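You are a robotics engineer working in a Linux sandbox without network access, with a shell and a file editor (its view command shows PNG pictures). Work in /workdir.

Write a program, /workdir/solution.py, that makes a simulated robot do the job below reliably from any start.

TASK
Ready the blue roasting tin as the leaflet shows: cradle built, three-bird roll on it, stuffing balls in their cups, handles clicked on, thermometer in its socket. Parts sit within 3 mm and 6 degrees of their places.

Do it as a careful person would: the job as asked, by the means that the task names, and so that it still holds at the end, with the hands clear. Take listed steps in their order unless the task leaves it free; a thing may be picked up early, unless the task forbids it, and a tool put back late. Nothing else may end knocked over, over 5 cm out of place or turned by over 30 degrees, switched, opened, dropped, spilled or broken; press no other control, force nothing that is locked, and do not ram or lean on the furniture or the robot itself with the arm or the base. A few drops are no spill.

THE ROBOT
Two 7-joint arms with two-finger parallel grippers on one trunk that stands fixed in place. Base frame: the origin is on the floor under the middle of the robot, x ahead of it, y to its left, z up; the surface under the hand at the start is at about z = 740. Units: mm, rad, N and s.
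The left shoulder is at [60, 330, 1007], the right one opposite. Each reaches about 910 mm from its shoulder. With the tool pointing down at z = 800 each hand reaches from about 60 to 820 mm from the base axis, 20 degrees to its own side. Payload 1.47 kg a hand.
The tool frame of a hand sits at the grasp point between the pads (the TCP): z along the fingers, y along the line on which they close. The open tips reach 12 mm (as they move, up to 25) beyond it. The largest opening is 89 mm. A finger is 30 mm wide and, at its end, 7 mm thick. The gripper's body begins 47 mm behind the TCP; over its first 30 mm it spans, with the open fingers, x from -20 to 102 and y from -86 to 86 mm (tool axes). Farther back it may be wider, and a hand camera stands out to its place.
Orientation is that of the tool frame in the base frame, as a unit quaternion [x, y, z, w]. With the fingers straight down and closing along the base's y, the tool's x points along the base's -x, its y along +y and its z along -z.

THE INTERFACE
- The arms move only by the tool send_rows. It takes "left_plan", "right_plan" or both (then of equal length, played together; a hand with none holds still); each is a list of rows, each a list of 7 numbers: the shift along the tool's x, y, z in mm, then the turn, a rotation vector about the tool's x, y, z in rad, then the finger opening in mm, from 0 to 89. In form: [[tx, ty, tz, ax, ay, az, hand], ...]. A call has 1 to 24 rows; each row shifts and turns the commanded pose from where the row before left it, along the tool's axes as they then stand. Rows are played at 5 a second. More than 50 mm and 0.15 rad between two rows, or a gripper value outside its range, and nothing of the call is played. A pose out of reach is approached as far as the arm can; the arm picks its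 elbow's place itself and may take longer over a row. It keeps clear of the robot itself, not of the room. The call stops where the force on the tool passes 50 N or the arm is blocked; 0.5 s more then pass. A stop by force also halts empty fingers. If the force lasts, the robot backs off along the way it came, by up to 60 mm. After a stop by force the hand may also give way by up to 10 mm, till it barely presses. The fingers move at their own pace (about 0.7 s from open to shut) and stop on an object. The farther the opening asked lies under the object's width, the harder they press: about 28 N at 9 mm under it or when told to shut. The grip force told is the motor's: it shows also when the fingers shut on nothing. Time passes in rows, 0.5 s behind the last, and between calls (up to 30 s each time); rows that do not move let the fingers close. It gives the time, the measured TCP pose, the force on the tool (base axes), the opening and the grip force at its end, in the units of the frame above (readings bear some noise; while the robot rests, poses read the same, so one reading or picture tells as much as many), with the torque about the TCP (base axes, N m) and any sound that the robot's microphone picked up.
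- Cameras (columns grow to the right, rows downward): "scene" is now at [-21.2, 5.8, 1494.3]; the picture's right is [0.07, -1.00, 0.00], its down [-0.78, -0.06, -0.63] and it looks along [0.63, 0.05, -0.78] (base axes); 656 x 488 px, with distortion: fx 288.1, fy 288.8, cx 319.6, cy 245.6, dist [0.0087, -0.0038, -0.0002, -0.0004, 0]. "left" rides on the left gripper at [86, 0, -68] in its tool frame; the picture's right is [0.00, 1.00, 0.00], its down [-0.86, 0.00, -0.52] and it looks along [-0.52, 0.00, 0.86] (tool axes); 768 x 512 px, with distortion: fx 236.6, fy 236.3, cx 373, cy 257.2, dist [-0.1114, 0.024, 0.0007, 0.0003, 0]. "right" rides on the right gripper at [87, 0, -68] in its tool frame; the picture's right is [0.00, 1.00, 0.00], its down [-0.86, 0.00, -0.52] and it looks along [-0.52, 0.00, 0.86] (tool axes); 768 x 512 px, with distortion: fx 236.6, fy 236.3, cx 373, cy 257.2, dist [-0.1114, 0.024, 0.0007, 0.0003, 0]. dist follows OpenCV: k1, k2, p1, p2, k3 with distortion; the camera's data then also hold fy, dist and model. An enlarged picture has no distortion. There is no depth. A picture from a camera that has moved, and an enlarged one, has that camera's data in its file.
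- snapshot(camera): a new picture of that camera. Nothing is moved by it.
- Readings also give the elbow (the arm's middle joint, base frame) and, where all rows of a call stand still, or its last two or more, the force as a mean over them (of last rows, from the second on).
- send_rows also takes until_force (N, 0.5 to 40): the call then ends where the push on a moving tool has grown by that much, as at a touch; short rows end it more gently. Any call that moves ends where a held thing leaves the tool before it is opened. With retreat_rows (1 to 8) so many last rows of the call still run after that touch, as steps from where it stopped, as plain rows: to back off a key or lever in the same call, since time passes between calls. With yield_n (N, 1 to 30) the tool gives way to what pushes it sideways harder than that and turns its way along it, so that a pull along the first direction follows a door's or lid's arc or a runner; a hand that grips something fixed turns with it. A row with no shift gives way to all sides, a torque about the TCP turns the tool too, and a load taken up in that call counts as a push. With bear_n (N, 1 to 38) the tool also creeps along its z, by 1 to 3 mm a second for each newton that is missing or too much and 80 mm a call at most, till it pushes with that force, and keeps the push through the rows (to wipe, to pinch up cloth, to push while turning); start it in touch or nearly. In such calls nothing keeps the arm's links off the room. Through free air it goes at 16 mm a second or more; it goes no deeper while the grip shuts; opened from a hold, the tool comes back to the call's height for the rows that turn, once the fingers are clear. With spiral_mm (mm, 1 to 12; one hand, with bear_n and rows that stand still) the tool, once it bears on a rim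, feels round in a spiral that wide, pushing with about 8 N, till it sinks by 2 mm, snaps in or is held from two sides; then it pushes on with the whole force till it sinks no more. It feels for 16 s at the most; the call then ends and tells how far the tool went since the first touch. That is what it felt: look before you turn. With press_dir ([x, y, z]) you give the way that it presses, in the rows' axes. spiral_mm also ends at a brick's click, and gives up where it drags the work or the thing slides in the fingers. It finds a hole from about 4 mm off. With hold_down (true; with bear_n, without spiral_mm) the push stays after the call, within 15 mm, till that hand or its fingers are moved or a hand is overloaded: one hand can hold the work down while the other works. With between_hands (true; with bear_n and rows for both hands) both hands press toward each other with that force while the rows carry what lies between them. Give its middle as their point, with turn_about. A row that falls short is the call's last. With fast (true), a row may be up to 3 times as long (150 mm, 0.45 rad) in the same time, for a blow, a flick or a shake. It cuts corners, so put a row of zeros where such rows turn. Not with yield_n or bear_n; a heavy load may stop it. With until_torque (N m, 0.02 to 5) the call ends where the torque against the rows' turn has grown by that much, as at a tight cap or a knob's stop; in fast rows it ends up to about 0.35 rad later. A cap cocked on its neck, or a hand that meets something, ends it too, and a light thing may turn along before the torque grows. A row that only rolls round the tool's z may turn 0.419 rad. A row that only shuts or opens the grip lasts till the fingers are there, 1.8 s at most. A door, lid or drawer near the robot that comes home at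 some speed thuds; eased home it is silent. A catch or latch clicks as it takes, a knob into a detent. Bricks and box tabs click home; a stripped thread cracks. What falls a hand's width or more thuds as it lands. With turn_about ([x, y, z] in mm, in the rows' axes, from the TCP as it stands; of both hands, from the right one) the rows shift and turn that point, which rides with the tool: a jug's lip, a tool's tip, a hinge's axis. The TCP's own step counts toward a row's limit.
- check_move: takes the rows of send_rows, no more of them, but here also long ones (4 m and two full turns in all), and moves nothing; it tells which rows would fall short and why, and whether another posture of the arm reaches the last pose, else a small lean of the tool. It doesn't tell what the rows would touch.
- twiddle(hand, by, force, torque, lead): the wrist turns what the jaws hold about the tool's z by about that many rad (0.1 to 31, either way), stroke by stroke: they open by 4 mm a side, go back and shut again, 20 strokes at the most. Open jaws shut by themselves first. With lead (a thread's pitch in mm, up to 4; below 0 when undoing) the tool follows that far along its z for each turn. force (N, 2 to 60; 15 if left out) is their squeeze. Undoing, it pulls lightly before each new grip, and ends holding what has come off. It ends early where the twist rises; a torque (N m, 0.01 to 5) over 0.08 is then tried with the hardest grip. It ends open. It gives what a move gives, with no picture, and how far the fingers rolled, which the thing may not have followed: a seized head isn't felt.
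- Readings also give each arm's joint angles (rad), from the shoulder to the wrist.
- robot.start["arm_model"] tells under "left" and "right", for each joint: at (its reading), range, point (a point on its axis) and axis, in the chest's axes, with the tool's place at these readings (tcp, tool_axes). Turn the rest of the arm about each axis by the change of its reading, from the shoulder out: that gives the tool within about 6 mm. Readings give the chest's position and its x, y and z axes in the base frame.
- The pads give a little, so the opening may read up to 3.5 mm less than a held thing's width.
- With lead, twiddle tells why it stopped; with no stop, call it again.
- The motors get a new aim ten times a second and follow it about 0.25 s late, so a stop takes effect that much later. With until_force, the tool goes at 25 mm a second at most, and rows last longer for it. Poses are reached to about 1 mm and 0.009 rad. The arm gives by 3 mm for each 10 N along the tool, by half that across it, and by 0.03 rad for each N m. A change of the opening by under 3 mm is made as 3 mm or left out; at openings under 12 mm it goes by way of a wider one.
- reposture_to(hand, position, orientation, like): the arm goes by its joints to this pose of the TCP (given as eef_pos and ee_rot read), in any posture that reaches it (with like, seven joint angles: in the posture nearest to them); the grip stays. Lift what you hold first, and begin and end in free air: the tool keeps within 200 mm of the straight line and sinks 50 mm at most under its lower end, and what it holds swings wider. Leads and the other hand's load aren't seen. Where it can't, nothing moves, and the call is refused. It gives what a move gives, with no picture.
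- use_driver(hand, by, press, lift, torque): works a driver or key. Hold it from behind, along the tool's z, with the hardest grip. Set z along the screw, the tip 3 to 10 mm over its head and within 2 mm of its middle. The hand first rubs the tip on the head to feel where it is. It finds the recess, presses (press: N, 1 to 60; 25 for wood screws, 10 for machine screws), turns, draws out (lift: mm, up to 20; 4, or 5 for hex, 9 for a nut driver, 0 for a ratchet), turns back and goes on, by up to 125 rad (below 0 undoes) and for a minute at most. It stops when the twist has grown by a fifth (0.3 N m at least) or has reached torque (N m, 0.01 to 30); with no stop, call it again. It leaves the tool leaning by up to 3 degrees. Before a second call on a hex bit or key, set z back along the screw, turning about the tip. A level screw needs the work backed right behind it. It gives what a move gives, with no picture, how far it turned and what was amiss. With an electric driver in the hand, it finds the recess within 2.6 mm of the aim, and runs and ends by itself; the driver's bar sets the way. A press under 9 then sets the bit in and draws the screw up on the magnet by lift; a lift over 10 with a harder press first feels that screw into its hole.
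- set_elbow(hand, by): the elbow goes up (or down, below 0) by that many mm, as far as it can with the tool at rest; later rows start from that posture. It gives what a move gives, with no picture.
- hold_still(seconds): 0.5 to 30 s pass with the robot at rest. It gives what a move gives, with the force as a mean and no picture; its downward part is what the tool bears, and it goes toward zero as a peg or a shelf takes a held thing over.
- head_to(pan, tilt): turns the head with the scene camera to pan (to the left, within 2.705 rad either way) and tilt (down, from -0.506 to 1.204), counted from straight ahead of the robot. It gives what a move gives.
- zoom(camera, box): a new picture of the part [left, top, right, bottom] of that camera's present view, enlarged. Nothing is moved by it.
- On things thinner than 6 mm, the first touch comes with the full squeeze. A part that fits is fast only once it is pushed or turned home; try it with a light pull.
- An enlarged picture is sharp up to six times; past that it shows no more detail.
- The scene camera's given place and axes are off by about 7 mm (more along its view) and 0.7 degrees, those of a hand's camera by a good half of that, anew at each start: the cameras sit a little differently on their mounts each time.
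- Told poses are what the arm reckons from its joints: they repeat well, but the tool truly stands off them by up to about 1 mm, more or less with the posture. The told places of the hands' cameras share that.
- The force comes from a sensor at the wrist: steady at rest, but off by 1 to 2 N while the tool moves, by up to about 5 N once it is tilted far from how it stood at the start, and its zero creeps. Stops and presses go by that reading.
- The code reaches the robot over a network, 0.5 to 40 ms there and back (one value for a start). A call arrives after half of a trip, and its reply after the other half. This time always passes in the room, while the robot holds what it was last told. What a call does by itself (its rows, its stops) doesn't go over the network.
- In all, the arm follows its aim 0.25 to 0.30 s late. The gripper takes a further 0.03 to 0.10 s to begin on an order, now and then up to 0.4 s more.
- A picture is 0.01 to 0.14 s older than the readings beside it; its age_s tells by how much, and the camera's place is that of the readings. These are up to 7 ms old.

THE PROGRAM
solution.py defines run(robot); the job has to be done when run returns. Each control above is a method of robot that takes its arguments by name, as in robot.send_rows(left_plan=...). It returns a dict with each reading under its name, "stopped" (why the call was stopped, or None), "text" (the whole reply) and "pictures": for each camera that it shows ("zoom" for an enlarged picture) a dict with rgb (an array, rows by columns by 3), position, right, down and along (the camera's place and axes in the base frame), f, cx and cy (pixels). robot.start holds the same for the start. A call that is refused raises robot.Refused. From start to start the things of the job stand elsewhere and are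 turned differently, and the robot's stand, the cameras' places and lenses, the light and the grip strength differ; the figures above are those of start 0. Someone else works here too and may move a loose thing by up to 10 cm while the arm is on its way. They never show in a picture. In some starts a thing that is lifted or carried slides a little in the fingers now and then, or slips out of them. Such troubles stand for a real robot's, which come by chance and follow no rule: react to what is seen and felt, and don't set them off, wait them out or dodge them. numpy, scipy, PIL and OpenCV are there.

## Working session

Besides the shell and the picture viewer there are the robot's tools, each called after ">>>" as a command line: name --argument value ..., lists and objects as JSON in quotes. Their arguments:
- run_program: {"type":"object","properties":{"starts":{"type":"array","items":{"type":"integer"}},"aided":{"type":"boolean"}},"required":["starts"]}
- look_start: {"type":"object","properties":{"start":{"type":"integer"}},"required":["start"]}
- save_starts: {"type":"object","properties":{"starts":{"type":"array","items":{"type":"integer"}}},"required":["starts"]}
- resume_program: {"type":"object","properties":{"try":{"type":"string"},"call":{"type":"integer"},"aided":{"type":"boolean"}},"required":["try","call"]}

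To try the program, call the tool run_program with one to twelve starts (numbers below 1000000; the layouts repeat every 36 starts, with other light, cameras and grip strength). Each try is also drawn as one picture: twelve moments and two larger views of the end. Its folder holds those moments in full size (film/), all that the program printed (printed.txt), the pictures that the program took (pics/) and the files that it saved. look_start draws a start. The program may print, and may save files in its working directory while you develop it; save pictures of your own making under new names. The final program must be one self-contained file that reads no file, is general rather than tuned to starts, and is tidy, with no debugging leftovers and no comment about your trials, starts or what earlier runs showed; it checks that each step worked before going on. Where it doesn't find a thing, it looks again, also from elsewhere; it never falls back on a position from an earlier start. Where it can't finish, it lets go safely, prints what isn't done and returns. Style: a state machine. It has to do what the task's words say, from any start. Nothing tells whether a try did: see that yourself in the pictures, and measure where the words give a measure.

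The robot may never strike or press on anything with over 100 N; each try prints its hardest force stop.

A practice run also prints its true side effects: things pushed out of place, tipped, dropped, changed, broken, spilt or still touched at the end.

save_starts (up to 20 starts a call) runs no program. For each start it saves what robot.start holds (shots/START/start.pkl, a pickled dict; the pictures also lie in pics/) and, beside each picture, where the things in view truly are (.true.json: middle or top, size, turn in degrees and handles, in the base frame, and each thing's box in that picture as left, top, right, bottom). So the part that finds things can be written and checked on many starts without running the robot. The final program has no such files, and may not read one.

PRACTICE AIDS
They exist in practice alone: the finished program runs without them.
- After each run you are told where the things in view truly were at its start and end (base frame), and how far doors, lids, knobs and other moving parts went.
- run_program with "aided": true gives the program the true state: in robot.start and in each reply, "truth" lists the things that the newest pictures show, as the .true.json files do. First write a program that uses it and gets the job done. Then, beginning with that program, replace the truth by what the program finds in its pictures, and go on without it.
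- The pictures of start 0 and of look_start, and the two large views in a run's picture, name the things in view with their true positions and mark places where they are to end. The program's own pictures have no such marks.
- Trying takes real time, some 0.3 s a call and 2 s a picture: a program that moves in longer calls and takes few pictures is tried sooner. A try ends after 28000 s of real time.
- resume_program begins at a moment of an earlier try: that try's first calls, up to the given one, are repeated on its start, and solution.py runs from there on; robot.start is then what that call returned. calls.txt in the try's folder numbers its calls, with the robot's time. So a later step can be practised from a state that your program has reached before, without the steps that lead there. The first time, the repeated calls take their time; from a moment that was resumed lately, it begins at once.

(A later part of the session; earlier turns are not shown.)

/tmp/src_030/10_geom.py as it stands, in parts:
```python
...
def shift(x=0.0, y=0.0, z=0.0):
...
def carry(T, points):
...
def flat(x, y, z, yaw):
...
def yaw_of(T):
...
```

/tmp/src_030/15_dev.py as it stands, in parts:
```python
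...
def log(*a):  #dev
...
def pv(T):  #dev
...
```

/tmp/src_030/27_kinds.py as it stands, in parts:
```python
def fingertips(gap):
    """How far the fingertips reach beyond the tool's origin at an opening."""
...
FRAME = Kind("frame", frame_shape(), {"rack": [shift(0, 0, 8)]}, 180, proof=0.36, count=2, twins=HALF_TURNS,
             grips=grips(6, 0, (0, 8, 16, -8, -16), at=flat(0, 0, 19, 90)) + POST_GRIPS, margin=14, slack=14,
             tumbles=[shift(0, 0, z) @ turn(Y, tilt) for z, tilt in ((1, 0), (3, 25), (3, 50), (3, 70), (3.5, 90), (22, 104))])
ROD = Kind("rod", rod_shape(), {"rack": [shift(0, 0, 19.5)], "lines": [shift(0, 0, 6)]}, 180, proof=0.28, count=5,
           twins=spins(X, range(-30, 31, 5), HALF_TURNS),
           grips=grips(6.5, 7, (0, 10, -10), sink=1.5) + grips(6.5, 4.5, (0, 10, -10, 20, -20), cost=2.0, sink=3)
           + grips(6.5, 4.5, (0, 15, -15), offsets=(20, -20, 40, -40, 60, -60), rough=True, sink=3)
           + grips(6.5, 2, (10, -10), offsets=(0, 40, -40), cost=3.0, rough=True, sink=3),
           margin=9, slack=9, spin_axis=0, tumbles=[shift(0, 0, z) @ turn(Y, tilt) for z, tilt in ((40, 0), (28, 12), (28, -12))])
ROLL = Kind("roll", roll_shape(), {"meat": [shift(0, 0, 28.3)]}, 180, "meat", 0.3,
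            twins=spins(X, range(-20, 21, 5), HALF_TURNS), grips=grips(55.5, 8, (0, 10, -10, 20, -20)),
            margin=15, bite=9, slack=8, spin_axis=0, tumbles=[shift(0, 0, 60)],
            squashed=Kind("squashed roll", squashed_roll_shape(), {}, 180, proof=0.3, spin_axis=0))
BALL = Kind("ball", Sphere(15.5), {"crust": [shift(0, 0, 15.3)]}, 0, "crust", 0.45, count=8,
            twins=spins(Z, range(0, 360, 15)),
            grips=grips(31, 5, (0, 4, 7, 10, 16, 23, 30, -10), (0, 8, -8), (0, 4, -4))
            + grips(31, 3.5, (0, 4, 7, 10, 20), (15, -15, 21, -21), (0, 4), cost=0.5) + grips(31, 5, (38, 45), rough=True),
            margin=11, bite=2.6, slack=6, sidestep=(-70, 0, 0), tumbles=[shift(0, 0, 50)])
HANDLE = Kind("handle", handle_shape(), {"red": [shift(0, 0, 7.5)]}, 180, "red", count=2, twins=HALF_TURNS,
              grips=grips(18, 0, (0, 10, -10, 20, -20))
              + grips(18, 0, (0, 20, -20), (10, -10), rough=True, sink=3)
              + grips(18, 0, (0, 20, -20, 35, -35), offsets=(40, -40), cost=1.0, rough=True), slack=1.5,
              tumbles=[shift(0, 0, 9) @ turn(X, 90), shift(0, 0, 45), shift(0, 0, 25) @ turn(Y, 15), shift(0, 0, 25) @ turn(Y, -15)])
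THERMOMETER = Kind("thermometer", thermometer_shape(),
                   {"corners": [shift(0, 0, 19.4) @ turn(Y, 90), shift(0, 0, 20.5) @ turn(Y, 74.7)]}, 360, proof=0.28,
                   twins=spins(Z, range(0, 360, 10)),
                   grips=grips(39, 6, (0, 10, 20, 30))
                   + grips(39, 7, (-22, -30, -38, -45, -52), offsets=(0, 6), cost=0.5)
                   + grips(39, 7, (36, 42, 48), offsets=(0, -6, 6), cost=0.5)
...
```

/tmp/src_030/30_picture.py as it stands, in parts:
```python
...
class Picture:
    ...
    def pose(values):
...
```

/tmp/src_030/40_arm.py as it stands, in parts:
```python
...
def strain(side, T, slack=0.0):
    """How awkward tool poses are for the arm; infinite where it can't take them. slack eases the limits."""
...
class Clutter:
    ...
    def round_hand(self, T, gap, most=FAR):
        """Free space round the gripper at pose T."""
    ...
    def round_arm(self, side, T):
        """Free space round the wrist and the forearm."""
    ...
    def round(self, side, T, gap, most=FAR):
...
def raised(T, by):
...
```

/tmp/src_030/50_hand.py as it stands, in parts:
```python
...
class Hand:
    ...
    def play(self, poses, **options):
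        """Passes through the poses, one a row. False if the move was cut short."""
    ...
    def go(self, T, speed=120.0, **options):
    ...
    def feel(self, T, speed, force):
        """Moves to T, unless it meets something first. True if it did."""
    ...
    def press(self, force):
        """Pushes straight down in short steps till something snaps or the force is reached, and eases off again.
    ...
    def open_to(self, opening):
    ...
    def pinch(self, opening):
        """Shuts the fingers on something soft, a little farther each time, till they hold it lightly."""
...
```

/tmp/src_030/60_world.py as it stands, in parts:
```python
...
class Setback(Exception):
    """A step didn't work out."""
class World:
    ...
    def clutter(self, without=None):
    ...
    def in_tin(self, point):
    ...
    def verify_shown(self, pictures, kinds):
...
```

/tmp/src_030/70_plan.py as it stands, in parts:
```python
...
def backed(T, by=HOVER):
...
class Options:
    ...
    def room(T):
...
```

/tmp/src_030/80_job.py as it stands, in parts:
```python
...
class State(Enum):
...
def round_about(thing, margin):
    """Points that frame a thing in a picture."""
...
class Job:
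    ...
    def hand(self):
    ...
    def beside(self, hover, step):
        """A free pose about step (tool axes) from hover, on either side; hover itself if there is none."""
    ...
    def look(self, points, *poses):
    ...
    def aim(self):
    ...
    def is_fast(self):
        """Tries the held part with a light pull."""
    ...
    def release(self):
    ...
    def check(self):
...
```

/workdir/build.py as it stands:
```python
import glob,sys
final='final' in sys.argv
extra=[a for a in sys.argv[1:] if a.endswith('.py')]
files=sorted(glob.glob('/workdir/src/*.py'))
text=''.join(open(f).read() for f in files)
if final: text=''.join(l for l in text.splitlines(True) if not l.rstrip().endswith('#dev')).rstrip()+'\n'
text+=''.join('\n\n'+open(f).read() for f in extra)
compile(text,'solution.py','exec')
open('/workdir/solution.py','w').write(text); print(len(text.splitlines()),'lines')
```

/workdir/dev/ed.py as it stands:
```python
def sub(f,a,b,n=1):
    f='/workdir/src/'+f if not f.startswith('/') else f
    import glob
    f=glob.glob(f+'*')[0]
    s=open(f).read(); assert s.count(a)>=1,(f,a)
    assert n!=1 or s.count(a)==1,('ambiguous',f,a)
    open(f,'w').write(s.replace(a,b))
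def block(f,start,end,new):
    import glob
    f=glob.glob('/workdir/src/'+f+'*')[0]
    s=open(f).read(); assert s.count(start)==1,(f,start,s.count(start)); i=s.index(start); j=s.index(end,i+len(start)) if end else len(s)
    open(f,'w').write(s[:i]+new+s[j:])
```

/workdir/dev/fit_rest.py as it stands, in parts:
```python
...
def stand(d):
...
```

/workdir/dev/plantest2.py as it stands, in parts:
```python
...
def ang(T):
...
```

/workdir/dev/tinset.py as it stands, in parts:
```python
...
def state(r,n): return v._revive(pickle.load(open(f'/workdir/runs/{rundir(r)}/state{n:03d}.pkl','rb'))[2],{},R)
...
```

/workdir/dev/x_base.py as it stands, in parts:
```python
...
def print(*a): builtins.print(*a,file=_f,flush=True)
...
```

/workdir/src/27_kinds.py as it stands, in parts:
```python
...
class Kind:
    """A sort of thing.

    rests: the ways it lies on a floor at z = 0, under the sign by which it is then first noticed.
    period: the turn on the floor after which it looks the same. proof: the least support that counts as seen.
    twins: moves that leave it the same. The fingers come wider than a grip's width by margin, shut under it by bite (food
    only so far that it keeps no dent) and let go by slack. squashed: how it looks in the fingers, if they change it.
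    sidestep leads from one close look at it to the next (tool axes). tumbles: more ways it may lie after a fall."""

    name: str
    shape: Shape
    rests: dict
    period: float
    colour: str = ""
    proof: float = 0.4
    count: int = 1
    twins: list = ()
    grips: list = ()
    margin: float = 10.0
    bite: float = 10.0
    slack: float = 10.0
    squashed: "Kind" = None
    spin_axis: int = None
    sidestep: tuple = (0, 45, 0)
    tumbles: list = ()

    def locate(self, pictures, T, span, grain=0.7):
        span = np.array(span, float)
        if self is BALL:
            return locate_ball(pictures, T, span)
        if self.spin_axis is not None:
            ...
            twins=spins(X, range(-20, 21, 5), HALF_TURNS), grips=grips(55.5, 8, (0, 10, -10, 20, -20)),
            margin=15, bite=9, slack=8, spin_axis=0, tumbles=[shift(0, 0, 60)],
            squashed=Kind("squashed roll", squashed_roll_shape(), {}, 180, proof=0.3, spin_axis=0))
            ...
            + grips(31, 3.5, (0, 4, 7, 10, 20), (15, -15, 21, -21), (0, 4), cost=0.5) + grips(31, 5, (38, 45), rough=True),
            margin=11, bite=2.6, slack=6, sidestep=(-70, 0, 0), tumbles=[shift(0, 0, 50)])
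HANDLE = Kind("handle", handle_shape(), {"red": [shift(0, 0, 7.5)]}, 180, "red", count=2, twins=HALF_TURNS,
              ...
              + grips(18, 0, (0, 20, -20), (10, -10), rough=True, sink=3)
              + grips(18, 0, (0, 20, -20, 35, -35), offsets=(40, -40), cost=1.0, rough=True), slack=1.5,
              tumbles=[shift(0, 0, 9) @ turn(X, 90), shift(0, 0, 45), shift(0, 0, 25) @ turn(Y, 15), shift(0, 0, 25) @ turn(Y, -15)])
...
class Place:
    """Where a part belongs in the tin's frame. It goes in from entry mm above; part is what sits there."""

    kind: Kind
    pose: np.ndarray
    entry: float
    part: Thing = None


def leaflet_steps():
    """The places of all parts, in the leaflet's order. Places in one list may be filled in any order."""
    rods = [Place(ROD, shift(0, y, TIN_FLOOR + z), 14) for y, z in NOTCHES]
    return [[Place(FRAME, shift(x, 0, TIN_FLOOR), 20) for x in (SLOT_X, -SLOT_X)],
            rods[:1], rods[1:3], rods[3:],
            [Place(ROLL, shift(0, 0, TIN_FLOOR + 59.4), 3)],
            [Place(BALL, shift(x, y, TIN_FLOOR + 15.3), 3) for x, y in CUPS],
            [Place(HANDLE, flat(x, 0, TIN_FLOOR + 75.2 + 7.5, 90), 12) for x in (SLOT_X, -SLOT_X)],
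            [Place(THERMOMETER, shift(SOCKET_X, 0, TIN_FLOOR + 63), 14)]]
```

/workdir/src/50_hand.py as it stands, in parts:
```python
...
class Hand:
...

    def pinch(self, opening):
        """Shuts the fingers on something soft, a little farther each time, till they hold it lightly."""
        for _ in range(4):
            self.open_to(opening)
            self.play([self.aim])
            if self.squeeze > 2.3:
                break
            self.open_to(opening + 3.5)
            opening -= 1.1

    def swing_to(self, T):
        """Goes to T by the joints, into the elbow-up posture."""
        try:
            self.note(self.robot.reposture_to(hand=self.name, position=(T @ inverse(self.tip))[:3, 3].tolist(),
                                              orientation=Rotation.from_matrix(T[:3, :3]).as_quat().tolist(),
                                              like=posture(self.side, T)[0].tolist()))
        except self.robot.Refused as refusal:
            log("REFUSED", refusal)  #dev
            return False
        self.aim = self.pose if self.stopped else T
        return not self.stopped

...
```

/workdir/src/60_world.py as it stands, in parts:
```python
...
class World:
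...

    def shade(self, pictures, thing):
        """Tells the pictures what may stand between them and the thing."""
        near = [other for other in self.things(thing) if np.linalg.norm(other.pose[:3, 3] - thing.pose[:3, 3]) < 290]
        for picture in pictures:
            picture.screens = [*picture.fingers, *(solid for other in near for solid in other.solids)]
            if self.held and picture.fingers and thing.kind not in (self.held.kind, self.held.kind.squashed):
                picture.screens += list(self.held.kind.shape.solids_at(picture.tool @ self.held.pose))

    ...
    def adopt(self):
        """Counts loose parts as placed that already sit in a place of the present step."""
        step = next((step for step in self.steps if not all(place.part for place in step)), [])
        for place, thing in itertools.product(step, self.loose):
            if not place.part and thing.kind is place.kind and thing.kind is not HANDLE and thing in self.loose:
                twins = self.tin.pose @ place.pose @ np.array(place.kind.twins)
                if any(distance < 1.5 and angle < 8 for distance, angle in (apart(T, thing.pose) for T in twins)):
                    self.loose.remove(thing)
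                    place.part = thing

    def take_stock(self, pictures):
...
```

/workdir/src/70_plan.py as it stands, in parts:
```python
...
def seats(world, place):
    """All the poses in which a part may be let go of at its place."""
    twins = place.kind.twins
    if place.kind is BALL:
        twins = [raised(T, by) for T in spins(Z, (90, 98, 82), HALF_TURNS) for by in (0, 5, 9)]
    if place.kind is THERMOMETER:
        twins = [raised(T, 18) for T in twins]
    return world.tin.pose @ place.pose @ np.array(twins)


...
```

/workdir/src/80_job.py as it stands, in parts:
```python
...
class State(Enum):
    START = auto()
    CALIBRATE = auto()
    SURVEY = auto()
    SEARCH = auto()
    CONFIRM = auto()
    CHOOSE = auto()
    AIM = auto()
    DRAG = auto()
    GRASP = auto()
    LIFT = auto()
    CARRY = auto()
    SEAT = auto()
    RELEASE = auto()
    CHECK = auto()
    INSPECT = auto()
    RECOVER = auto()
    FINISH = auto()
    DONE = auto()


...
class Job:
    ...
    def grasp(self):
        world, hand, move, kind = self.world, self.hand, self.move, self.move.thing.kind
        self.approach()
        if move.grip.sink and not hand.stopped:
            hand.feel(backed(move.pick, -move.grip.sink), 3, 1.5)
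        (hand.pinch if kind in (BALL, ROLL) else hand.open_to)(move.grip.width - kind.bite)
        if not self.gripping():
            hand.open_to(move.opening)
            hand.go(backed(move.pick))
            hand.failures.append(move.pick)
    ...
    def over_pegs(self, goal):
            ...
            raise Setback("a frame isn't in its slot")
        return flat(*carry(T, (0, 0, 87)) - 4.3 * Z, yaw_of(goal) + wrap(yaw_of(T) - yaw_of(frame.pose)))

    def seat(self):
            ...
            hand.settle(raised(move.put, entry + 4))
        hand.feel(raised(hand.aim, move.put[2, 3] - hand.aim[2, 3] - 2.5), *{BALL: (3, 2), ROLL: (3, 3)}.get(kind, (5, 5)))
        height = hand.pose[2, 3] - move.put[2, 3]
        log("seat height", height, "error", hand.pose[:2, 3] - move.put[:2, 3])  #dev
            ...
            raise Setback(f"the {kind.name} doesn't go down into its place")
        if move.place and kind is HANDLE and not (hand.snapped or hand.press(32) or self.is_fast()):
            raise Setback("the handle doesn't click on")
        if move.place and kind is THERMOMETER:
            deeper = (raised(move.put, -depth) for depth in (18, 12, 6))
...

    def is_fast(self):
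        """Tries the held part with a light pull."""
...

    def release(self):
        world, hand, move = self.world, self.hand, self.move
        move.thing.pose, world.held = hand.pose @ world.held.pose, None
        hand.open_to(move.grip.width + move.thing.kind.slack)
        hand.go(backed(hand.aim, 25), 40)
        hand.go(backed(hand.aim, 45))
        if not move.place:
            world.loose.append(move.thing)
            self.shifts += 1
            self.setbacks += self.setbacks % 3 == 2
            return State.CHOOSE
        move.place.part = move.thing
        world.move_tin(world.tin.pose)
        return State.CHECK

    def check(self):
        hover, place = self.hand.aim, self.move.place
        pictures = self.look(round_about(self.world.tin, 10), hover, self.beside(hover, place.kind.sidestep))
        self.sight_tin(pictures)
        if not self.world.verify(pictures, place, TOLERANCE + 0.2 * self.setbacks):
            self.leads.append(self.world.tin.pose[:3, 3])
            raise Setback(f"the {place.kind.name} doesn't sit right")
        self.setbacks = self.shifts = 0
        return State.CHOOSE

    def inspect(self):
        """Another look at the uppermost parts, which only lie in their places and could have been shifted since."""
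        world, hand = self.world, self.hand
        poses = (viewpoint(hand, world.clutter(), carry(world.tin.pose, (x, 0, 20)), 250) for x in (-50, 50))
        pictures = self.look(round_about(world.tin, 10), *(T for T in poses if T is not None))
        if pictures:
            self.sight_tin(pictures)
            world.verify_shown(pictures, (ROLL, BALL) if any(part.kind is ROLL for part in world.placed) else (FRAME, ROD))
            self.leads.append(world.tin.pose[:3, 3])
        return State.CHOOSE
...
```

View /workdir/runs/030_start12/film.png

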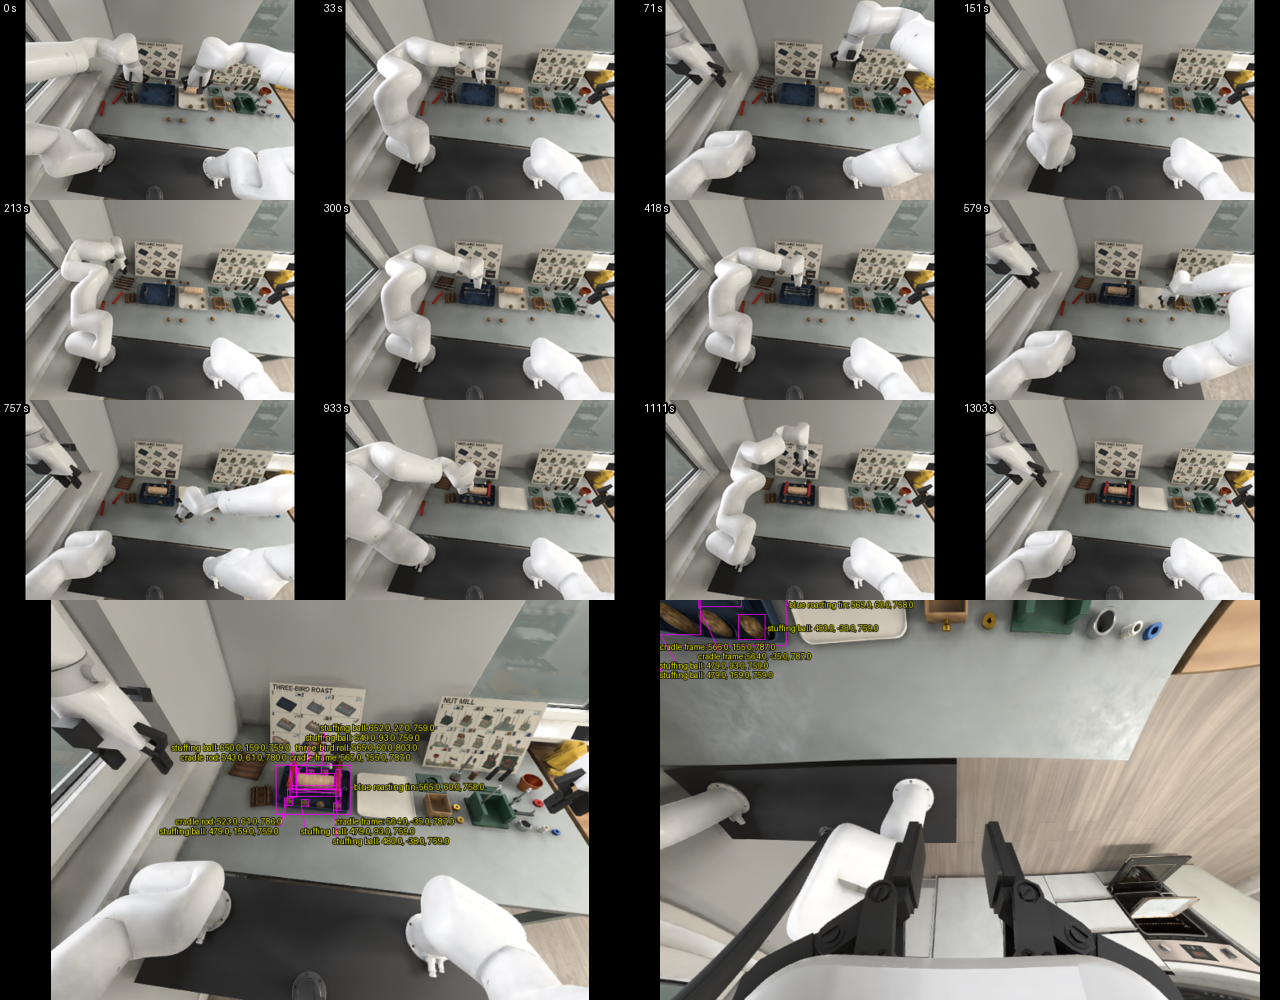

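```bash
cd /workdir && n=$(grep -n "placed handle" runs/030_start12/log.txt | tail -1 | cut -d: -f1); python3 dev/lg.py 030_start12 0 9999 "thermometer" | cut -c1-200 | head -20; grep -n "checkpoint" runs/030_start12/log.txt | tail -16 | head -5
```

```text
109 thermometer corners [0.31, 0.38, 0.47, 0.33, 0.32, 0.3, 0.4]
110  found thermometer (695.3 11.6 759.4 yaw -90.0 z -0.019 -1.000 0)
111  found thermometer (188.5 -321.2 760.4 yaw -120.0 z -0.450 -0.853 0.264)
131 searching [695.27 11.55 759.4] [21, 22, 23] close thermometer
132 strays thermometer [('(694.1 6.5 761.2 yaw -104.9 z -0.176 -0.946 0.271)', 0.71), ('(691.7 38.1 772.9 yaw 88.7 z 0.982 -0.189 -0.009)', 0.38), ('(697.1 36.9 771.5 yaw -1.8 z 0.982 -0.187 0.018)', 
1582  in view thermometer (694.1 6.5 761.2 yaw -104.9 z -0.176 -0.946 0.271) 0.7
1625  in view thermometer (694.1 6.5 761.2 yaw -104.9 z -0.176 -0.946 0.271) 0.71
1731 SETBACK the thermometer can't be brought to its place
1751 strays thermometer [('(694.0 5.9 757.7 yaw -103.3 z -0.192 -0.940 0.283)', 0.69), ('(710.0 34.0 764.3 yaw 171.1 z -0.984 0.179 0.018)', 0.49), ('(678.9 184.9 758.4 yaw -179.8 z 0.999 0.006 -0.045
1754 SETBACK the thermometer can't be brought to its place
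1778 strays thermometer [('(694.2 5.9 758.9 yaw -103.2 z -0.188 -0.941 0.282)', 0.69), ('(679.6 182.0 764.2 yaw -179.8 z 0.999 0.008 -0.045)', 0.35), ('(680.3 174.5 776.0 yaw 176.2 z 0.999 0.011 -0.04
1781 SETBACK the thermometer can't be brought to its place
1805 strays thermometer [('(694.2 5.8 758.1 yaw -104.9 z -0.190 -0.940 0.284)', 0.69), ('(680.0 175.4 771.7 yaw 175.8 z 0.999 -0.016 -0.046)', 0.36), ('(682.8 -127.9 758.8 yaw -2.9 z 0.994 -0.101 0.04
1808 SETBACK the thermometer can't be brought to its place
1832 strays thermometer [('(694.1 5.9 759.0 yaw -103.3 z -0.189 -0.941 0.282)', 0.68), ('(709.9 34.3 764.8 yaw -8.9 z -0.984 0.179 -0.003)', 0.49), ('(679.8 174.8 775.0 yaw 175.4 z 0.999 0.008 -0.038)
1835 SETBACK the thermometer can't be brought to its place
1859 strays thermometer [('(694.3 5.8 760.0 yaw -103.2 z -0.189 -0.942 0.277)', 0.7), ('(679.8 177.3 768.0 yaw 175.5 z 0.998 -0.024 -0.051)', 0.34), ('(683.3 75.6 757.5 yaw -179.9 z -0.997 -0.002 0.07
1862 SETBACK the thermometer can't be brought to its place
1736:checkpoint 83 call 635
1754:checkpoint 84 call 643
1757:checkpoint 85 call 643
1759:checkpoint 86 call 643
1781:checkpoint 87 call 653
```

```bash
cd /workdir && python3 dev/lg.py 030_start12 1731 1755 "zoom|search" | cut -c1-150; python3 dev/lg.py 030_start9 1778 2000 "zoom|search|strays|move " | cut -c1-200 | head -40; cat dev/fits.py | head -40
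```

```text
1739  zoom 188 [162, 0, 603, 294]
1744  zoom 189 [134, 0, 569, 290]
1749  zoom 190 [156, 0, 582, 283]
1750 searching [694.12 6.51 740.] [188, 189, 190]
1788  zoom 177 [146, 0, 566, 280]
1795  zoom 178 [179, 61, 609, 348]
1796 searching [554.29 468.39 740.] [177, 178]
1797 strays handle [('(630.9 468.9 751.8 yaw 0.9 z 0.050 -0.032 0.998)', 0.43)]
1807  zoom 179 [244, 36, 488, 199]
1814  zoom 180 [247, 159, 489, 321]
1815 searching [630.88 468.93 751.85] [179, 180] close handle
1816 strays handle [('(631.0 471.1 748.5 yaw 179.5 z -0.003 -0.036 0.999)', 0.93)]
1819 move left handle (631.1 487.3 772.1 yaw 89.7 z 0.008 0.778 -0.628) -> (630.7 442.3 770.4 yaw 89.7 z 0.008 0.778 -0.628) False
1827  zoom 181 [172, 194, 446, 377]
1830  zoom 182 [235, 192, 516, 379]
1836  zoom 183 [224, 227, 528, 429]
1852  zoom 184 [373, 251, 608, 426]
1853  zoom 185 [218, 232, 428, 388]
1854  zoom 186 [94, 213, 285, 355]
1855  zoom 187 [396, 169, 544, 279]
1856  zoom 188 [277, 157, 414, 258]
1857  zoom 189 [169, 139, 311, 245]
1876  zoom 190 [142, 0, 556, 276]
1883  zoom 191 [136, 19, 628, 347]
1884 searching [632.47 442.23 740.] [190, 191]
1885 strays handle [('(631.2 441.7 747.9 yaw 179.7 z -0.009 -0.031 0.999)', 0.88)]
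1900  zoom 192 [137, 0, 551, 276]
1907  zoom 193 [136, 20, 627, 347]
1908 searching [631.18 441.74 740.] [192, 193]
1909 strays handle [('(631.1 441.7 747.7 yaw -0.3 z -0.006 -0.033 0.999)', 0.88)]
1924  zoom 194 [136, 0, 551, 276]
1931  zoom 195 [136, 19, 627, 347]
1932 searching [631.08 441.74 740.] [194, 195]
1933 strays handle [('(631.0 441.8 747.5 yaw 179.7 z -0.003 -0.033 0.999)', 0.89)]
1948  zoom 196 [139, 0, 553, 276]
1955  zoom 197 [136, 20, 627, 347]
1956 searching [631.02 441.76 740.] [196, 197]
1957 strays handle [('(630.9 441.6 747.7 yaw -0.3 z -0.002 -0.031 1.000)', 0.88)]
import sys; sys.path.insert(0,'/workdir/dev')
import v; v.log=lambda *a:None
from v import *
import os,re
KINDS={k.name:k for k in (TIN,FRAME,ROD,ROLL,BALL,HANDLE,THERMOMETER,STAND,TRAY,ROLL.squashed)}
def rundir(r): return os.path.basename(sorted(glob.glob(f'/workdir/runs/{r}*'))[0])
def fits(r): return pickle.load(open(f'/workdir/runs/{rundir(r)}/fits.pkl','rb'))
def pic(r,n,pose=None):
    d=rundir(r); z=zooms(d); own=len(re.findall(r'^ +zoom \d+ ',open(f'/workdir/runs/{d}/log.txt').read(),re.M)); p=load(d+'/',z[len(z)-own+n])
    if pose is not None: p.pose=pose
    return p
if __name__=='__main__':
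    # fits.py RUN W COLS zoomnumbers...
    r=sys.argv[1]; F=fits(r); ims=[]
    for a in sys.argv[4:]:
        n=int(a.rstrip('x')); items=[]; p=pic(r,n)
        for name,nums,poses,T,proof in F:
            if n in nums: p.pose=poses[nums.index(n)]; items.append((KINDS[name].shape,T))
        im=draw(p,[] if a.endswith('x') else items[-3:],max(1,int(sys.argv[2])/768),0.75); cv2.putText(im,a,(5,25),0,0.8,(255,255,255),2); ims.append(cv2.resize(im,(int(sys.argv[2]),int(sys.argv[2])*2//3),interpolation=cv2.INTER_AREA))
    if os.path.exists('/workdir/m1.png'): os.remove('/workdir/m1.png')
    sheet(ims,int(sys.argv[3]))
```

```bash
cd /workdir && python3 dev/fits.py 030_start12 560 2 189x 22x && cp m1.png m2.png && python3 dev/fits.py 030_start9 560 2 190x 191x && python3 -c "
import cv2,numpy as np
cv2.imwrite('/workdir/m1.png',np.r_[cv2.imread('/workdir/m2.png'),cv2.imread('/workdir/m1.png')])"
```

```text
(no output)
```

View /workdir/m1.png

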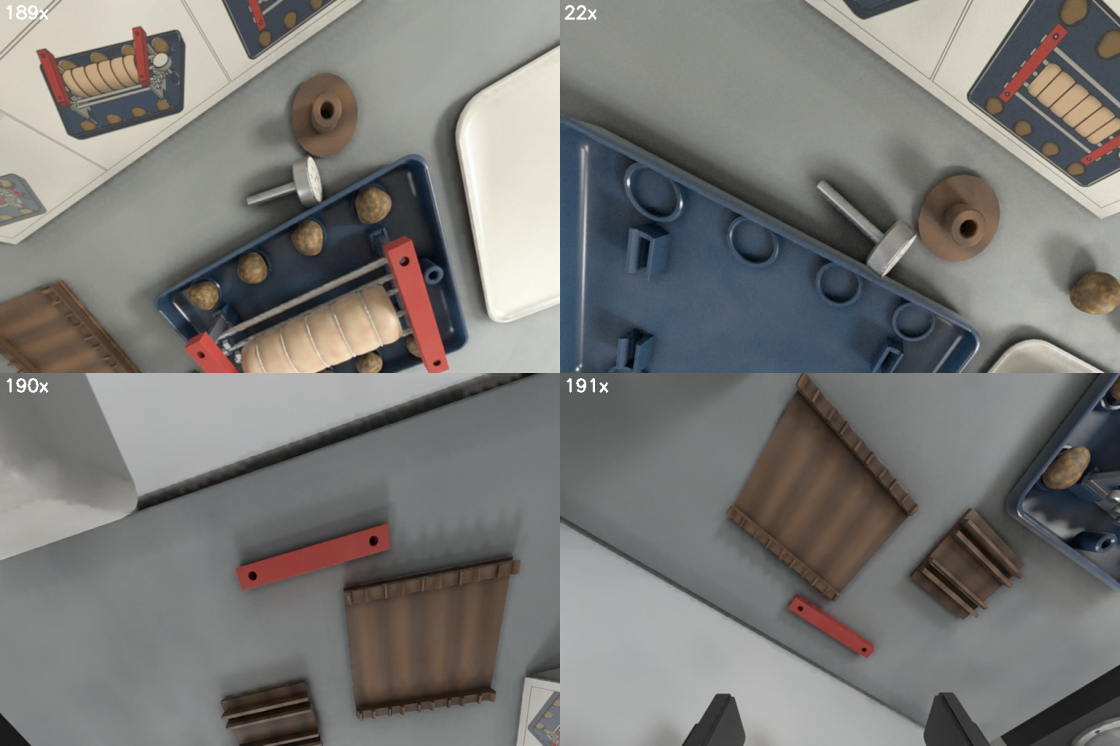

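```bash
cd /workdir && cat dev/v.py | head -30; cat > dev/why.py <<'EOF'
import sys; sys.path.insert(0,'/workdir/dev')
from plantest2 import *
# why.py RUN STATE KIND : best room of each grip for the loose thing
def why(w,hands,t):
    kind=t.kind; cl=w.clutter(t)
    for gi,g in enumerate(kind.grips):
        rows=[]
        for h in hands:
            for tw in kind.twins:
                T=t.pose@tw@g.pose; lean=np.degrees(np.arccos(-T[2,2]))
                if lean>62: continue
                st=[float(strain(h.side,P)) for P in (T,backed(T),raised(T,50))]
                wide=g.width+kind.margin
                rh=min(cl.round_hand(P,gp,12) for P,gp in ((T,wide),(T,g.width),(backed(T,20),wide),(backed(T),wide),(raised(T,20),g.width)))
                ra=min(cl.round_arm(h.side,P) for P in (T,backed(T),raised(T,50)))
                rows.append((np.isfinite(st).all(),round(min(rh,ra/2 if np.isfinite(ra) else -99),1),h.name[0],ang(T),np.round(st,1),round(rh,1),round(ra,1)))
        rows.sort(key=lambda r:(not r[0],-r[1]))
        if rows: print(gi,'R' if g.rough else ' ',*rows[0][2:])
if __name__=='__main__':
    j=state(sys.argv[1],int(sys.argv[2])); w=j.world
    print('room',pv(w.room.pose),'tin',pv(w.tin.pose),'stand',w.stand and pv(w.stand.pose),len(w.lumps))
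    for t in w.loose:
        if t.kind.name==sys.argv[3]: print(pv(t.pose)); why(w,j.hands,t)
EOF
python3 build.py >/dev/null; python3 dev/why.py 030_start12 86 thermometer; grep -n "checkpoint\|^==" runs/030_start9/log.txt | tail -12
```

```text
import sys,glob,json,pickle,time
OFFLINE=1
sys.path.insert(0,'/workdir/dev')
for _f in sorted(glob.glob('/workdir/src/[0-8]*.py')): exec(compile(open(_f).read(),_f,'exec'))
from PIL import Image
np.set_printoptions(precision=2,suppress=True,linewidth=170)
def load(run,n,mount=np.eye(4)):
    f=glob.glob(f'/workdir/runs/{run}'+('' if run.endswith('/') else '*')+f'/pics/{n:03d}_*.png')[0]
    c=json.load(open(f[:-4]+'.json')); c['rgb']=np.array(Image.open(f).convert('RGB')); return Picture(c,mount)
def draw(p,items,s=1,gamma=1.0):
    im=cv2.resize(p.rgb,None,fx=s,fy=s,interpolation=cv2.INTER_CUBIC)
    if gamma!=1: im=(255*(im/255.)**gamma).astype(np.uint8)
    cols=[(255,255,0),(0,255,0),(255,0,255),(0,255,255)]
    for k,(sh,T) in enumerate(items):
        _,px,n=p.outline(sh,T)
        for (u,v),(a,b) in zip((px+0.5)*s-0.5,n):
            cv2.line(im,(int((u-1.2*b)*16),int((v+1.2*a)*16)),(int((u+1.2*b)*16),int((v-1.2*a)*16)),cols[k%4],1,cv2.LINE_AA,4)
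    return im
def sheet(ims,cols=2,out='/workdir/m1.png',w=None):
    if w: ims=[cv2.resize(i,(w,w*2//3),interpolation=cv2.INTER_AREA) for i in ims]
    ims=list(ims)
    while len(ims)%cols: ims.append(ims[0]*0)
    Image.fromarray(np.vstack([np.hstack(ims[k:k+cols]) for k in range(0,len(ims),cols)])).save(out)
def tri(obs):
    A=np.zeros((3,3));b=np.zeros(3); L=[(p.eye,p.rays(uv)) for p,uv in obs]
    for o,d in L:
        M=np.eye(3)-np.outer(d,d);A+=M;b+=M@o
    p=np.linalg.solve(A,b)
    return p,np.array([np.linalg.norm(np.cross(p-o,d)) for o,d in L])
def top(p,c,half,z,s=3):
room (179.7 516.5 740.0 yaw 0.0 z 0.000 0.000 1.000) tin (564.5 60.7 740.0 yaw -90.2 z 0.000 0.000 1.000) stand (730.2 -27.2 740.0 yaw 0.0 z 0.000 0.000 1.000) 6866
1936:checkpoint 97 call 709
1938:== RECOVER
1939:checkpoint 98 call 709
1940:== CHOOSE
1941:checkpoint 99 call 709
1942:== SEARCH
1959:== CHOOSE
1960:checkpoint 100 call 717
1962:== RECOVER
1963:checkpoint 101 call 717
1964:== FINISH
1965:checkpoint 102 call 717
```

```bash
cd /workdir && python3 dev/why.py 030_start12 82 thermometer; python3 dev/why.py 030_start9 100 handle
```

```text
room (179.7 516.5 740.0 yaw 0.0 z 0.000 0.000 1.000) tin (564.5 60.7 740.0 yaw -90.2 z 0.000 0.000 1.000) stand (730.2 -27.2 740.0 yaw 0.0 z 0.000 0.000 1.000) 6866
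room (232.2 516.5 740.0 yaw 0.0 z 0.000 0.000 1.000) tin (488.7 60.6 740.0 yaw 98.9 z 0.000 0.000 1.000) stand (786.1 -40.0 740.0 yaw 0.0 z 0.000 0.000 1.000) 12483
(630.9 441.6 747.7 yaw -0.3 z -0.002 -0.031 1.000)
0   l ( 631  441 773 y  -0 l 2) [0. 0. 0.] -4.6 -27.0
1   l ( 627  441 772 y  -0 l10) [0.5 0.1 0.1] -24.9 -44.9
2   l ( 635  441 772 y  -0 l10) [0. 0. 0.] 9.2 -19.7
3   r ( 639  441 771 y-180 l20) [inf inf inf] -0.3 27.6
4   l ( 639  441 771 y   0 l20) [0.  0.4 0. ] 4.2 -3.4
5 R l ( 631  436 772 y  -0 l12) [0.1 0.1 0.1] -3.2 -17.1
6 R l ( 631  445 772 y  -0 l 8) [0.1 0.1 0.1] -12.5 -35.2
7 R r ( 622  437 771 y   1 l23) [inf inf inf] -2.6 -0.4
8 R l ( 622  445 771 y  -2 l22) [1.1 0.7 0.8] -25.3 -47.5
9 R l ( 639  436 771 y  -2 l23) [0.1 0.1 0.1] -2.5 19.0
10 R l ( 639  445 771 y   2 l21) [0.  1.3 0. ] -12.7 -39.9
11 R l ( 671  441 773 y  -0 l 2) [0. 0. 0.] 8.1 -26.3
12 R l ( 591  441 773 y  -0 l 2) [0. 0. 0.] -24.9 -34.9
13 R l ( 602  441 785 y-180 l20) [inf inf inf] -6.6 -5.4
14 R l ( 677  441 758 y-180 l20) [inf inf inf] -23.0 -21.3
15 R l ( 677  441 758 y   0 l20) [1.  inf 1.3] -23.0 -21.3
16 R l ( 602  441 785 y   0 l20) [0. 0. 0.] 9.7 -5.4
17 R r ( 612  440 791 y-180 l35) [inf inf inf] 5.9 31.5
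18 R l ( 678  441 745 y-180 l35) [inf inf inf] -48.5 -37.2
19 R l ( 678  441 745 y   0 l35) [inf inf inf] -48.5 -37.2
20 R r ( 612  440 791 y   0 l35) [inf inf inf] 11.2 31.5
```

```bash
cd /workdir && grep -h "setback" runs/0{24,27,30}_start*/printed.txt | sort | uniq -c | sort -rn | head -40; grep -l "isn't where" runs/0{24,27,30}_start*/printed.txt | xargs grep "isn't where" | sort | uniq -c
```

```text
     13 setback in CHECK the ball doesn't sit right
     11 setback in CHOOSE the handle can't be brought to its place
     10 setback in CHOOSE no handle can be brought to its place
      9 setback in CHECK the rod doesn't sit right
      8 setback in CHOOSE the thermometer can't be brought to its place
      7 setback in SEAT the frame doesn't go down into its place
      6 setback in CARRY the arm was stopped on its way
      5 setback in LIFT the rod didn't come up
      5 setback in CHECK the roll doesn't sit right
      5 setback in CALIBRATE the tin isn't where it was
      4 setback in SEAT the ball doesn't go down into its place
      4 setback in SEARCH no ball is in sight
      4 setback in CHOOSE shifting the handle doesn't bring it within reach
      4 setback in CHOOSE no rod can be brought to its place
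      4 setback in CHOOSE a rod is not in sight
      3 setback in GRASP the fingers missed the rod
      3 setback in AIM the handle isn't where it was
      2 setback in GRASP the thermometer isn't where it was
      2 setback in CHOOSE a thermometer is not in sight
      2 setback in CHECK the thermometer doesn't sit right
      1 setback in SEAT the handle doesn't go down into its place
      1 setback in SEAT the handle doesn't click on
      1 setback in SEARCH the arm was stopped on its way
      1 setback in LIFT the handle didn't come up
      1 setback in CARRY there is nowhere to put the handle
      1 setback in CARRY the ball has slipped out of the fingers
      1 setback in CALIBRATE there is no clear way for the arm
      1 setback in AIM the thermometer isn't where it was
      1 runs/024_start11/printed.txt:Stopped because the tin isn't where it was. Not in place: 2 x frame, 5 x rod, 1 x roll, 8 x ball, 2 x handle, 1 x thermometer
      5 runs/024_start11/printed.txt:setback in CALIBRATE the tin isn't where it was
      1 runs/027_start0/printed.txt:setback in AIM the handle isn't where it was
      1 runs/027_start15/printed.txt:setback in AIM the thermometer isn't where it was
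      2 runs/027_start15/printed.txt:setback in GRASP the thermometer isn't where it was
      1 runs/027_start5/printed.txt:setback in AIM the handle isn't where it was
      1 runs/030_start9/printed.txt:setback in AIM the handle isn't where it was
```

```bash
cd /workdir && cat > /tmp/e1.py <<'EOF'
import sys; sys.path.insert(0,'/workdir/dev')
from ed import *
block('50','    def pinch(self','    def swing_to','''    def pinch(self, opening, squeeze):
        """Shuts the fingers on something soft, a little farther each time, till they hold it with that squeeze."""
        for _ in range(5):
            self.open_to(opening)
            for _ in range(4):
                gap = self.gap
                self.play([self.aim])
                if abs(self.gap - gap) < 0.6:
                    break
            if self.squeeze > squeeze:
                break
            self.open_to(opening + 3.5)
            opening -= 1.1

''')
sub('27','''    twins: moves that leave it the same. The fingers come wider than a grip's width by margin, shut under it by bite (food
    only so far that it keeps no dent) and let go by slack. squashed: how it looks in the fingers, if they change it.''',
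'''    twins: moves that leave it the same. The fingers come wider than a grip's width by margin, shut under it by bite and let
    go by slack. squeeze: the light grip force that food is held with. squashed: how it looks in the fingers, if they change it.''')
sub('27','''    slack: float = 10.0
''','''    slack: float = 10.0
    squeeze: float = None
''')
sub('27','margin=15, bite=9, slack=8,','margin=15, bite=10.5, slack=8, squeeze=4.3,')
sub('27','margin=11, bite=2.6, slack=6,','margin=11, bite=2.6, slack=6, squeeze=2.3,')
sub('80','''        (hand.pinch if kind in (BALL, ROLL) else hand.open_to)(move.grip.width - kind.bite)
''','''        if kind.squeeze:
            hand.pinch(move.grip.width - kind.bite, kind.squeeze)
        else:
            hand.open_to(move.grip.width - kind.bite)
''')
sub('80','''            world.verify_shown(pictures, (ROLL, BALL) if any(part.kind is ROLL for part in world.placed) else (FRAME, ROD))
''','''            bare = any(thing.kind is ROLL and not world.in_tin(thing.pose[:3, 3]) for thing in world.loose)
            world.verify_shown(pictures, (FRAME, ROD) if bare else (ROLL, BALL))
''')
# handles: let go on the pegs, then press
sub('27','rough=True), slack=1.5,','rough=True), slack=5,')
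sub('70','''    if place.kind is THERMOMETER:
        twins = [raised(T, 18) for T in twins]
    return world.tin.pose @ place.pose @ np.array(twins)''','''    return world.tin.pose @ raised(place.pose, place.drop) @ np.array(twins)''')
sub('27','''    """Where a part belongs in the tin's frame. It goes in from entry mm above; part is what sits there."""

    kind: Kind
    pose: np.ndarray
    entry: float
''','''    """Where a part belongs in the tin's frame; part is what sits there.

    Where the fingers have no room farther down, the part is let go of drop mm higher. It goes in from entry mm above that."""

    kind: Kind
    pose: np.ndarray
    entry: float
    drop: float = 0.0
''')
sub('27','7.5, 90), 12) for','7.5, 90), 6, 6) for')
sub('27','TIN_FLOOR + 63), 14)','TIN_FLOOR + 63), 14, 18)')
sub('80','''    RELEASE = auto()
''','''    RELEASE = auto()
    CLICK = auto()
''')
sub('80',"return flat(*carry(T, (0, 0, 87)) - 4.3 * Z, yaw_of(goal)","return flat(*carry(T, (0, 0, 87))[:2], goal[2, 3], yaw_of(goal)")
EOF
python3 /tmp/e1.py; python3 dev/lg.py 030_start8 0 9999 "fit frame|seat height|entered|placed handle|placed therm" | tail -16 | cut -c1-170; grep -h "fit frame" runs/030_start*/log.txt | grep "moved" | awk '{print $5}' | sort -n | awk '$1<750' | uniq -c | tr '\n' ' '
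```

```text
1323 seat height 1.09 error [0.24 0.]
1389 entered at (0.0, 0.0)
1392 seat height 1.17 error [1.08 -0.34]
1458 entered at (0.0, 0.0)
1461 seat height -3.9 error [0.33 -0.71]
1564  fit frame (613.9 -35.6 744.6 yaw -89.9 z 0.003 0.001 1.000) moved [0.5 -0.41 0.63 -0.2 -0.03 -0.06] proof 0.62
1585 entered at (0.0, 0.0)
1588 seat height 2.33 error [-0.36 -0.17]
1621 placed handle [-0.14 -0.55 0. 0. 0. 0.06]
1715  fit frame (614.1 154.3 744.5 yaw -90.0 z 0 0.002 1.000) moved [0.65 -0.08 0.53 0.02 -0.11 -0.1] proof 0.63
1728 entered at (0.0, 0.0)
1731 seat height 1.82 error [0.28 -0.27]
1760 placed handle [-1.23 0.03 0. 0. 0. 0.11]
1821 entered at (0.0, 0.0)
1824 seat height -1.71 error [0.06 -0.36]
1843 placed thermometer [-0.38 -0.42 0. 0. 0. 0.]
      1 743.2       1 743.3       3 743.4       1 743.6       1 743.7       2 743.8       3 743.9      38 744.0       3 744.1       5 744.2       7 744.3       6 744.4       6 744.5       3 744.6       2 744.7       1 744.9       2 745.1       1 745.3       3 747.5       3 747.6       3 747.7       3 747.8       6 747.9       6 748.1       3 748.2       3 748.3       7 748.4       8 748.5       4 748.6      10 748.7       3 748.9       5 749.0       4 749.1       1 749.2       1 749.3       2 749.4       1 749.5       2 749.6       2 749.7 
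```

```bash
cd /workdir && cat > /tmp/e2.py <<'EOF'
import sys; sys.path.insert(0,'/workdir/dev')
from ed import *
sub('80','''        hand.feel(raised(hand.aim, move.put[2, 3] - hand.aim[2, 3] - 2.5), *{BALL: (3, 2), ROLL: (3, 3)}.get(kind, (5, 5)))
''','''        if not (move.place and kind is HANDLE):
            hand.feel(raised(hand.aim, move.put[2, 3] - hand.aim[2, 3] - 2.5), *{BALL: (3, 2), ROLL: (3, 3)}.get(kind, (5, 5)))
''')
sub('80','''        if move.place and kind is HANDLE and not (hand.snapped or hand.press(32) or self.is_fast()):
            raise Setback("the handle doesn't click on")
''','')
block('80','    def is_fast(self)','    def check(self)','''    def release(self):
        world, hand, move = self.world, self.hand, self.move
        move.thing.pose, world.held = hand.pose @ world.held.pose, None
        world.loose.append(move.thing)
        hand.open_to(move.grip.width + move.thing.kind.slack)
        hand.go(backed(hand.aim, 25), 40)
        hand.go(backed(hand.aim, 45))
        if move.place:
            return State.CLICK if move.thing.kind is HANDLE else State.CHECK
        self.shifts += 1
        self.setbacks += self.setbacks % 3 == 2
        return State.CHOOSE

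    def click(self):
        """Presses a handle home with the shut fingers: at its middle, and if need be toward each end."""
        hand, hover, handle = self.hand, self.hand.aim, self.move.thing
        lowest = carry(hover, (-13 * np.clip(10 * hover[2, 0], -1, 1), 0, fingertips(0)))
        hand.open_to(0)
        for along in (0, 35, -35):
            above = shift(*(carry(handle.pose, (along, 0, 12)) - lowest)) @ hover
            hand.go(above)
            clicked = hand.feel(raised(above, -14), 5, 4) and (hand.snapped or hand.press(32))
            log("click", clicked, hand.pose[2, 3] - above[2, 3])  #dev
            hand.go(above, 40)
            if clicked:
                break
        hand.opening = self.move.opening
        hand.go(hover)
        handle.pose = raised(handle.pose, -self.move.place.drop)
        if not clicked:
            raise Setback("the handle doesn't click on")
        return State.CHECK

''')
sub('80','''        hover, place = self.hand.aim, self.move.place
        pictures = self.look(round_about(self.world.tin, 10), hover, self.beside(hover, place.kind.sidestep))
''','''        hover, place = self.hand.aim, self.move.place
        self.world.install(self.move.thing, place)
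        pictures = self.look(round_about(self.world.tin, 10), hover, self.beside(hover, place.kind.sidestep))
''')
sub('60','''    def shade(self''','''    def install(self, thing, place):
        self.loose.remove(thing)
        place.part, thing.pose = thing, self.tin.pose @ place.pose

    def shade(self''')
sub('60','''                    self.loose.remove(thing)
                    place.part = thing
''','''                    self.install(thing, place)
''')
EOF
python3 /tmp/e2.py; python3 build.py; grep -h -B12 -A1 "SETBACK the ball doesn't sit right" runs/0{27,30}_start*/log.txt | grep "placed ball\|fit ball" | cut -c1-150;  grep -H -B14 "SETBACK the rod doesn't sit right" runs/0{27,30}_start*/log.txt | grep "placed rod" | cut -c1-150; grep -H -B14 "SETBACK the \(roll\|thermometer\) doesn't sit right" runs/0{27,30}_start*/log.txt | grep "placed " | cut -c1-150
```

```text
2391 lines
  fit ball (648.8 -39.4 759.6 yaw -89.7 z 0.000 0.000 1.000) moved [ 2.03 -1.3   0.27  0.    0.    0.  ] proof 1.0
placed ball [ 2.03 -1.3   0.27  0.    0.    0.  ]
  fit ball (650.7 158.2 759.6 yaw -90.3 z 0.000 0.000 1.000) moved [1.27 1.42 0.32 0.   0.   0.  ] proof 1.0
placed ball [1.27 1.42 0.32 0.   0.   0.  ]
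  fit ball (476.5 27.8 760.3 yaw -90.2 z 0.000 0.000 1.000) moved [ 0.27 -1.81  1.02  0.    0.    0.  ] proof 1.0
placed ball [ 0.27 -1.81  1.02  0.    0.    0.  ]
  fit ball (647.5 208.7 759.6 yaw -89.9 z 0.000 0.000 1.000) moved [ 0.6  -2.54  0.31  0.    0.    0.  ] proof 1.0
placed ball [ 0.6  -2.54  0.31  0.    0.    0.  ]
  fit ball (455.1 -35.2 759.6 yaw 89.6 z 0.000 0.000 1.000) moved [-0.92  1.87  0.29  0.    0.    0.  ] proof 1.0
placed ball [-0.92  1.87  0.29  0.    0.    0.  ]
  fit ball (526.6 10.5 759.2 yaw -90.1 z 0.000 0.000 1.000) moved [ 0.44 -2.28 -0.11  0.    0.    0.  ] proof 1.0
placed ball [ 0.44 -2.28 -0.11  0.    0.    0.  ]
  fit ball (699.4 91.7 759.6 yaw -89.9 z 0.000 0.000 1.000) moved [ 1.85 -0.54  0.34  0.    0.    0.  ] proof 1.0
placed ball [ 1.85 -0.54  0.34  0.    0.    0.  ]
  fit ball (648.8 157.3 760.5 yaw -89.6 z 0.000 0.000 1.000) moved [ 2.03 -0.5   1.2   0.    0.    0.  ] proof 1.0
placed ball [ 2.03 -0.5   1.2   0.    0.    0.  ]
  fit ball (647.4 157.2 760.3 yaw -89.5 z 0.000 0.000 1.000) moved [ 1.96 -2.02  0.97  0.    0.    0.  ] proof 1.0
placed ball [ 1.96 -2.02  0.97  0.    0.    0.  ]
  fit ball (528.5 161.4 759.5 yaw -89.5 z 0.000 0.000 1.000) moved [-2.57 -0.25  0.17  0.    0.    0.  ] proof 1.0
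placed ball [-2.57 -0.25  0.17  0.    0.    0.  ]
  fit ball (476.2 -40.2 760.1 yaw -90.0 z 0.000 0.000 1.000) moved [ 1.19 -2.64  0.78  0.    0.    0.  ] proof 1.0
placed ball [ 1.19 -2.64  0.78  0.    0.    0.  ]
  fit ball (697.9 158.8 759.7 yaw -90.1 z 0.000 0.000 1.000) moved [ 0.14 -2.17  0.39  0.    0.    0.  ] proof 1.0
placed ball [ 0.14 -2.17  0.39  0.    0.    0.  ]
runs/027_start0/log.txt-placed rod [-0.83  1.77  0.    0.    0.   -0.74]
runs/027_start11/log.txt-placed rod [ 3.07  0.16  0.    0.    0.   -0.75]
runs/030_start14/log.txt-placed rod [ 2.37  0.11  0.    0.    0.   -0.25]
runs/030_start14/log.txt-placed rod [ 2.36  0.14  0.    0.    0.   -0.14]
runs/030_start14/log.txt-placed rod [ 2.64  0.41  0.    0.    0.   -0.2 ]
runs/027_start16/log.txt-placed roll [ 3.76 -0.27  0.    0.    0.    0.4 ]
runs/027_start5/log.txt-placed thermometer [-2.77 -0.13  0.    0.    0.    0.  ]
runs/030_start13/log.txt-placed thermometer [-1.54  1.57  0.    0.    0.    0.  ]
runs/030_start7/log.txt-placed roll [2.61 0.03 0.   0.   0.   0.28]
```

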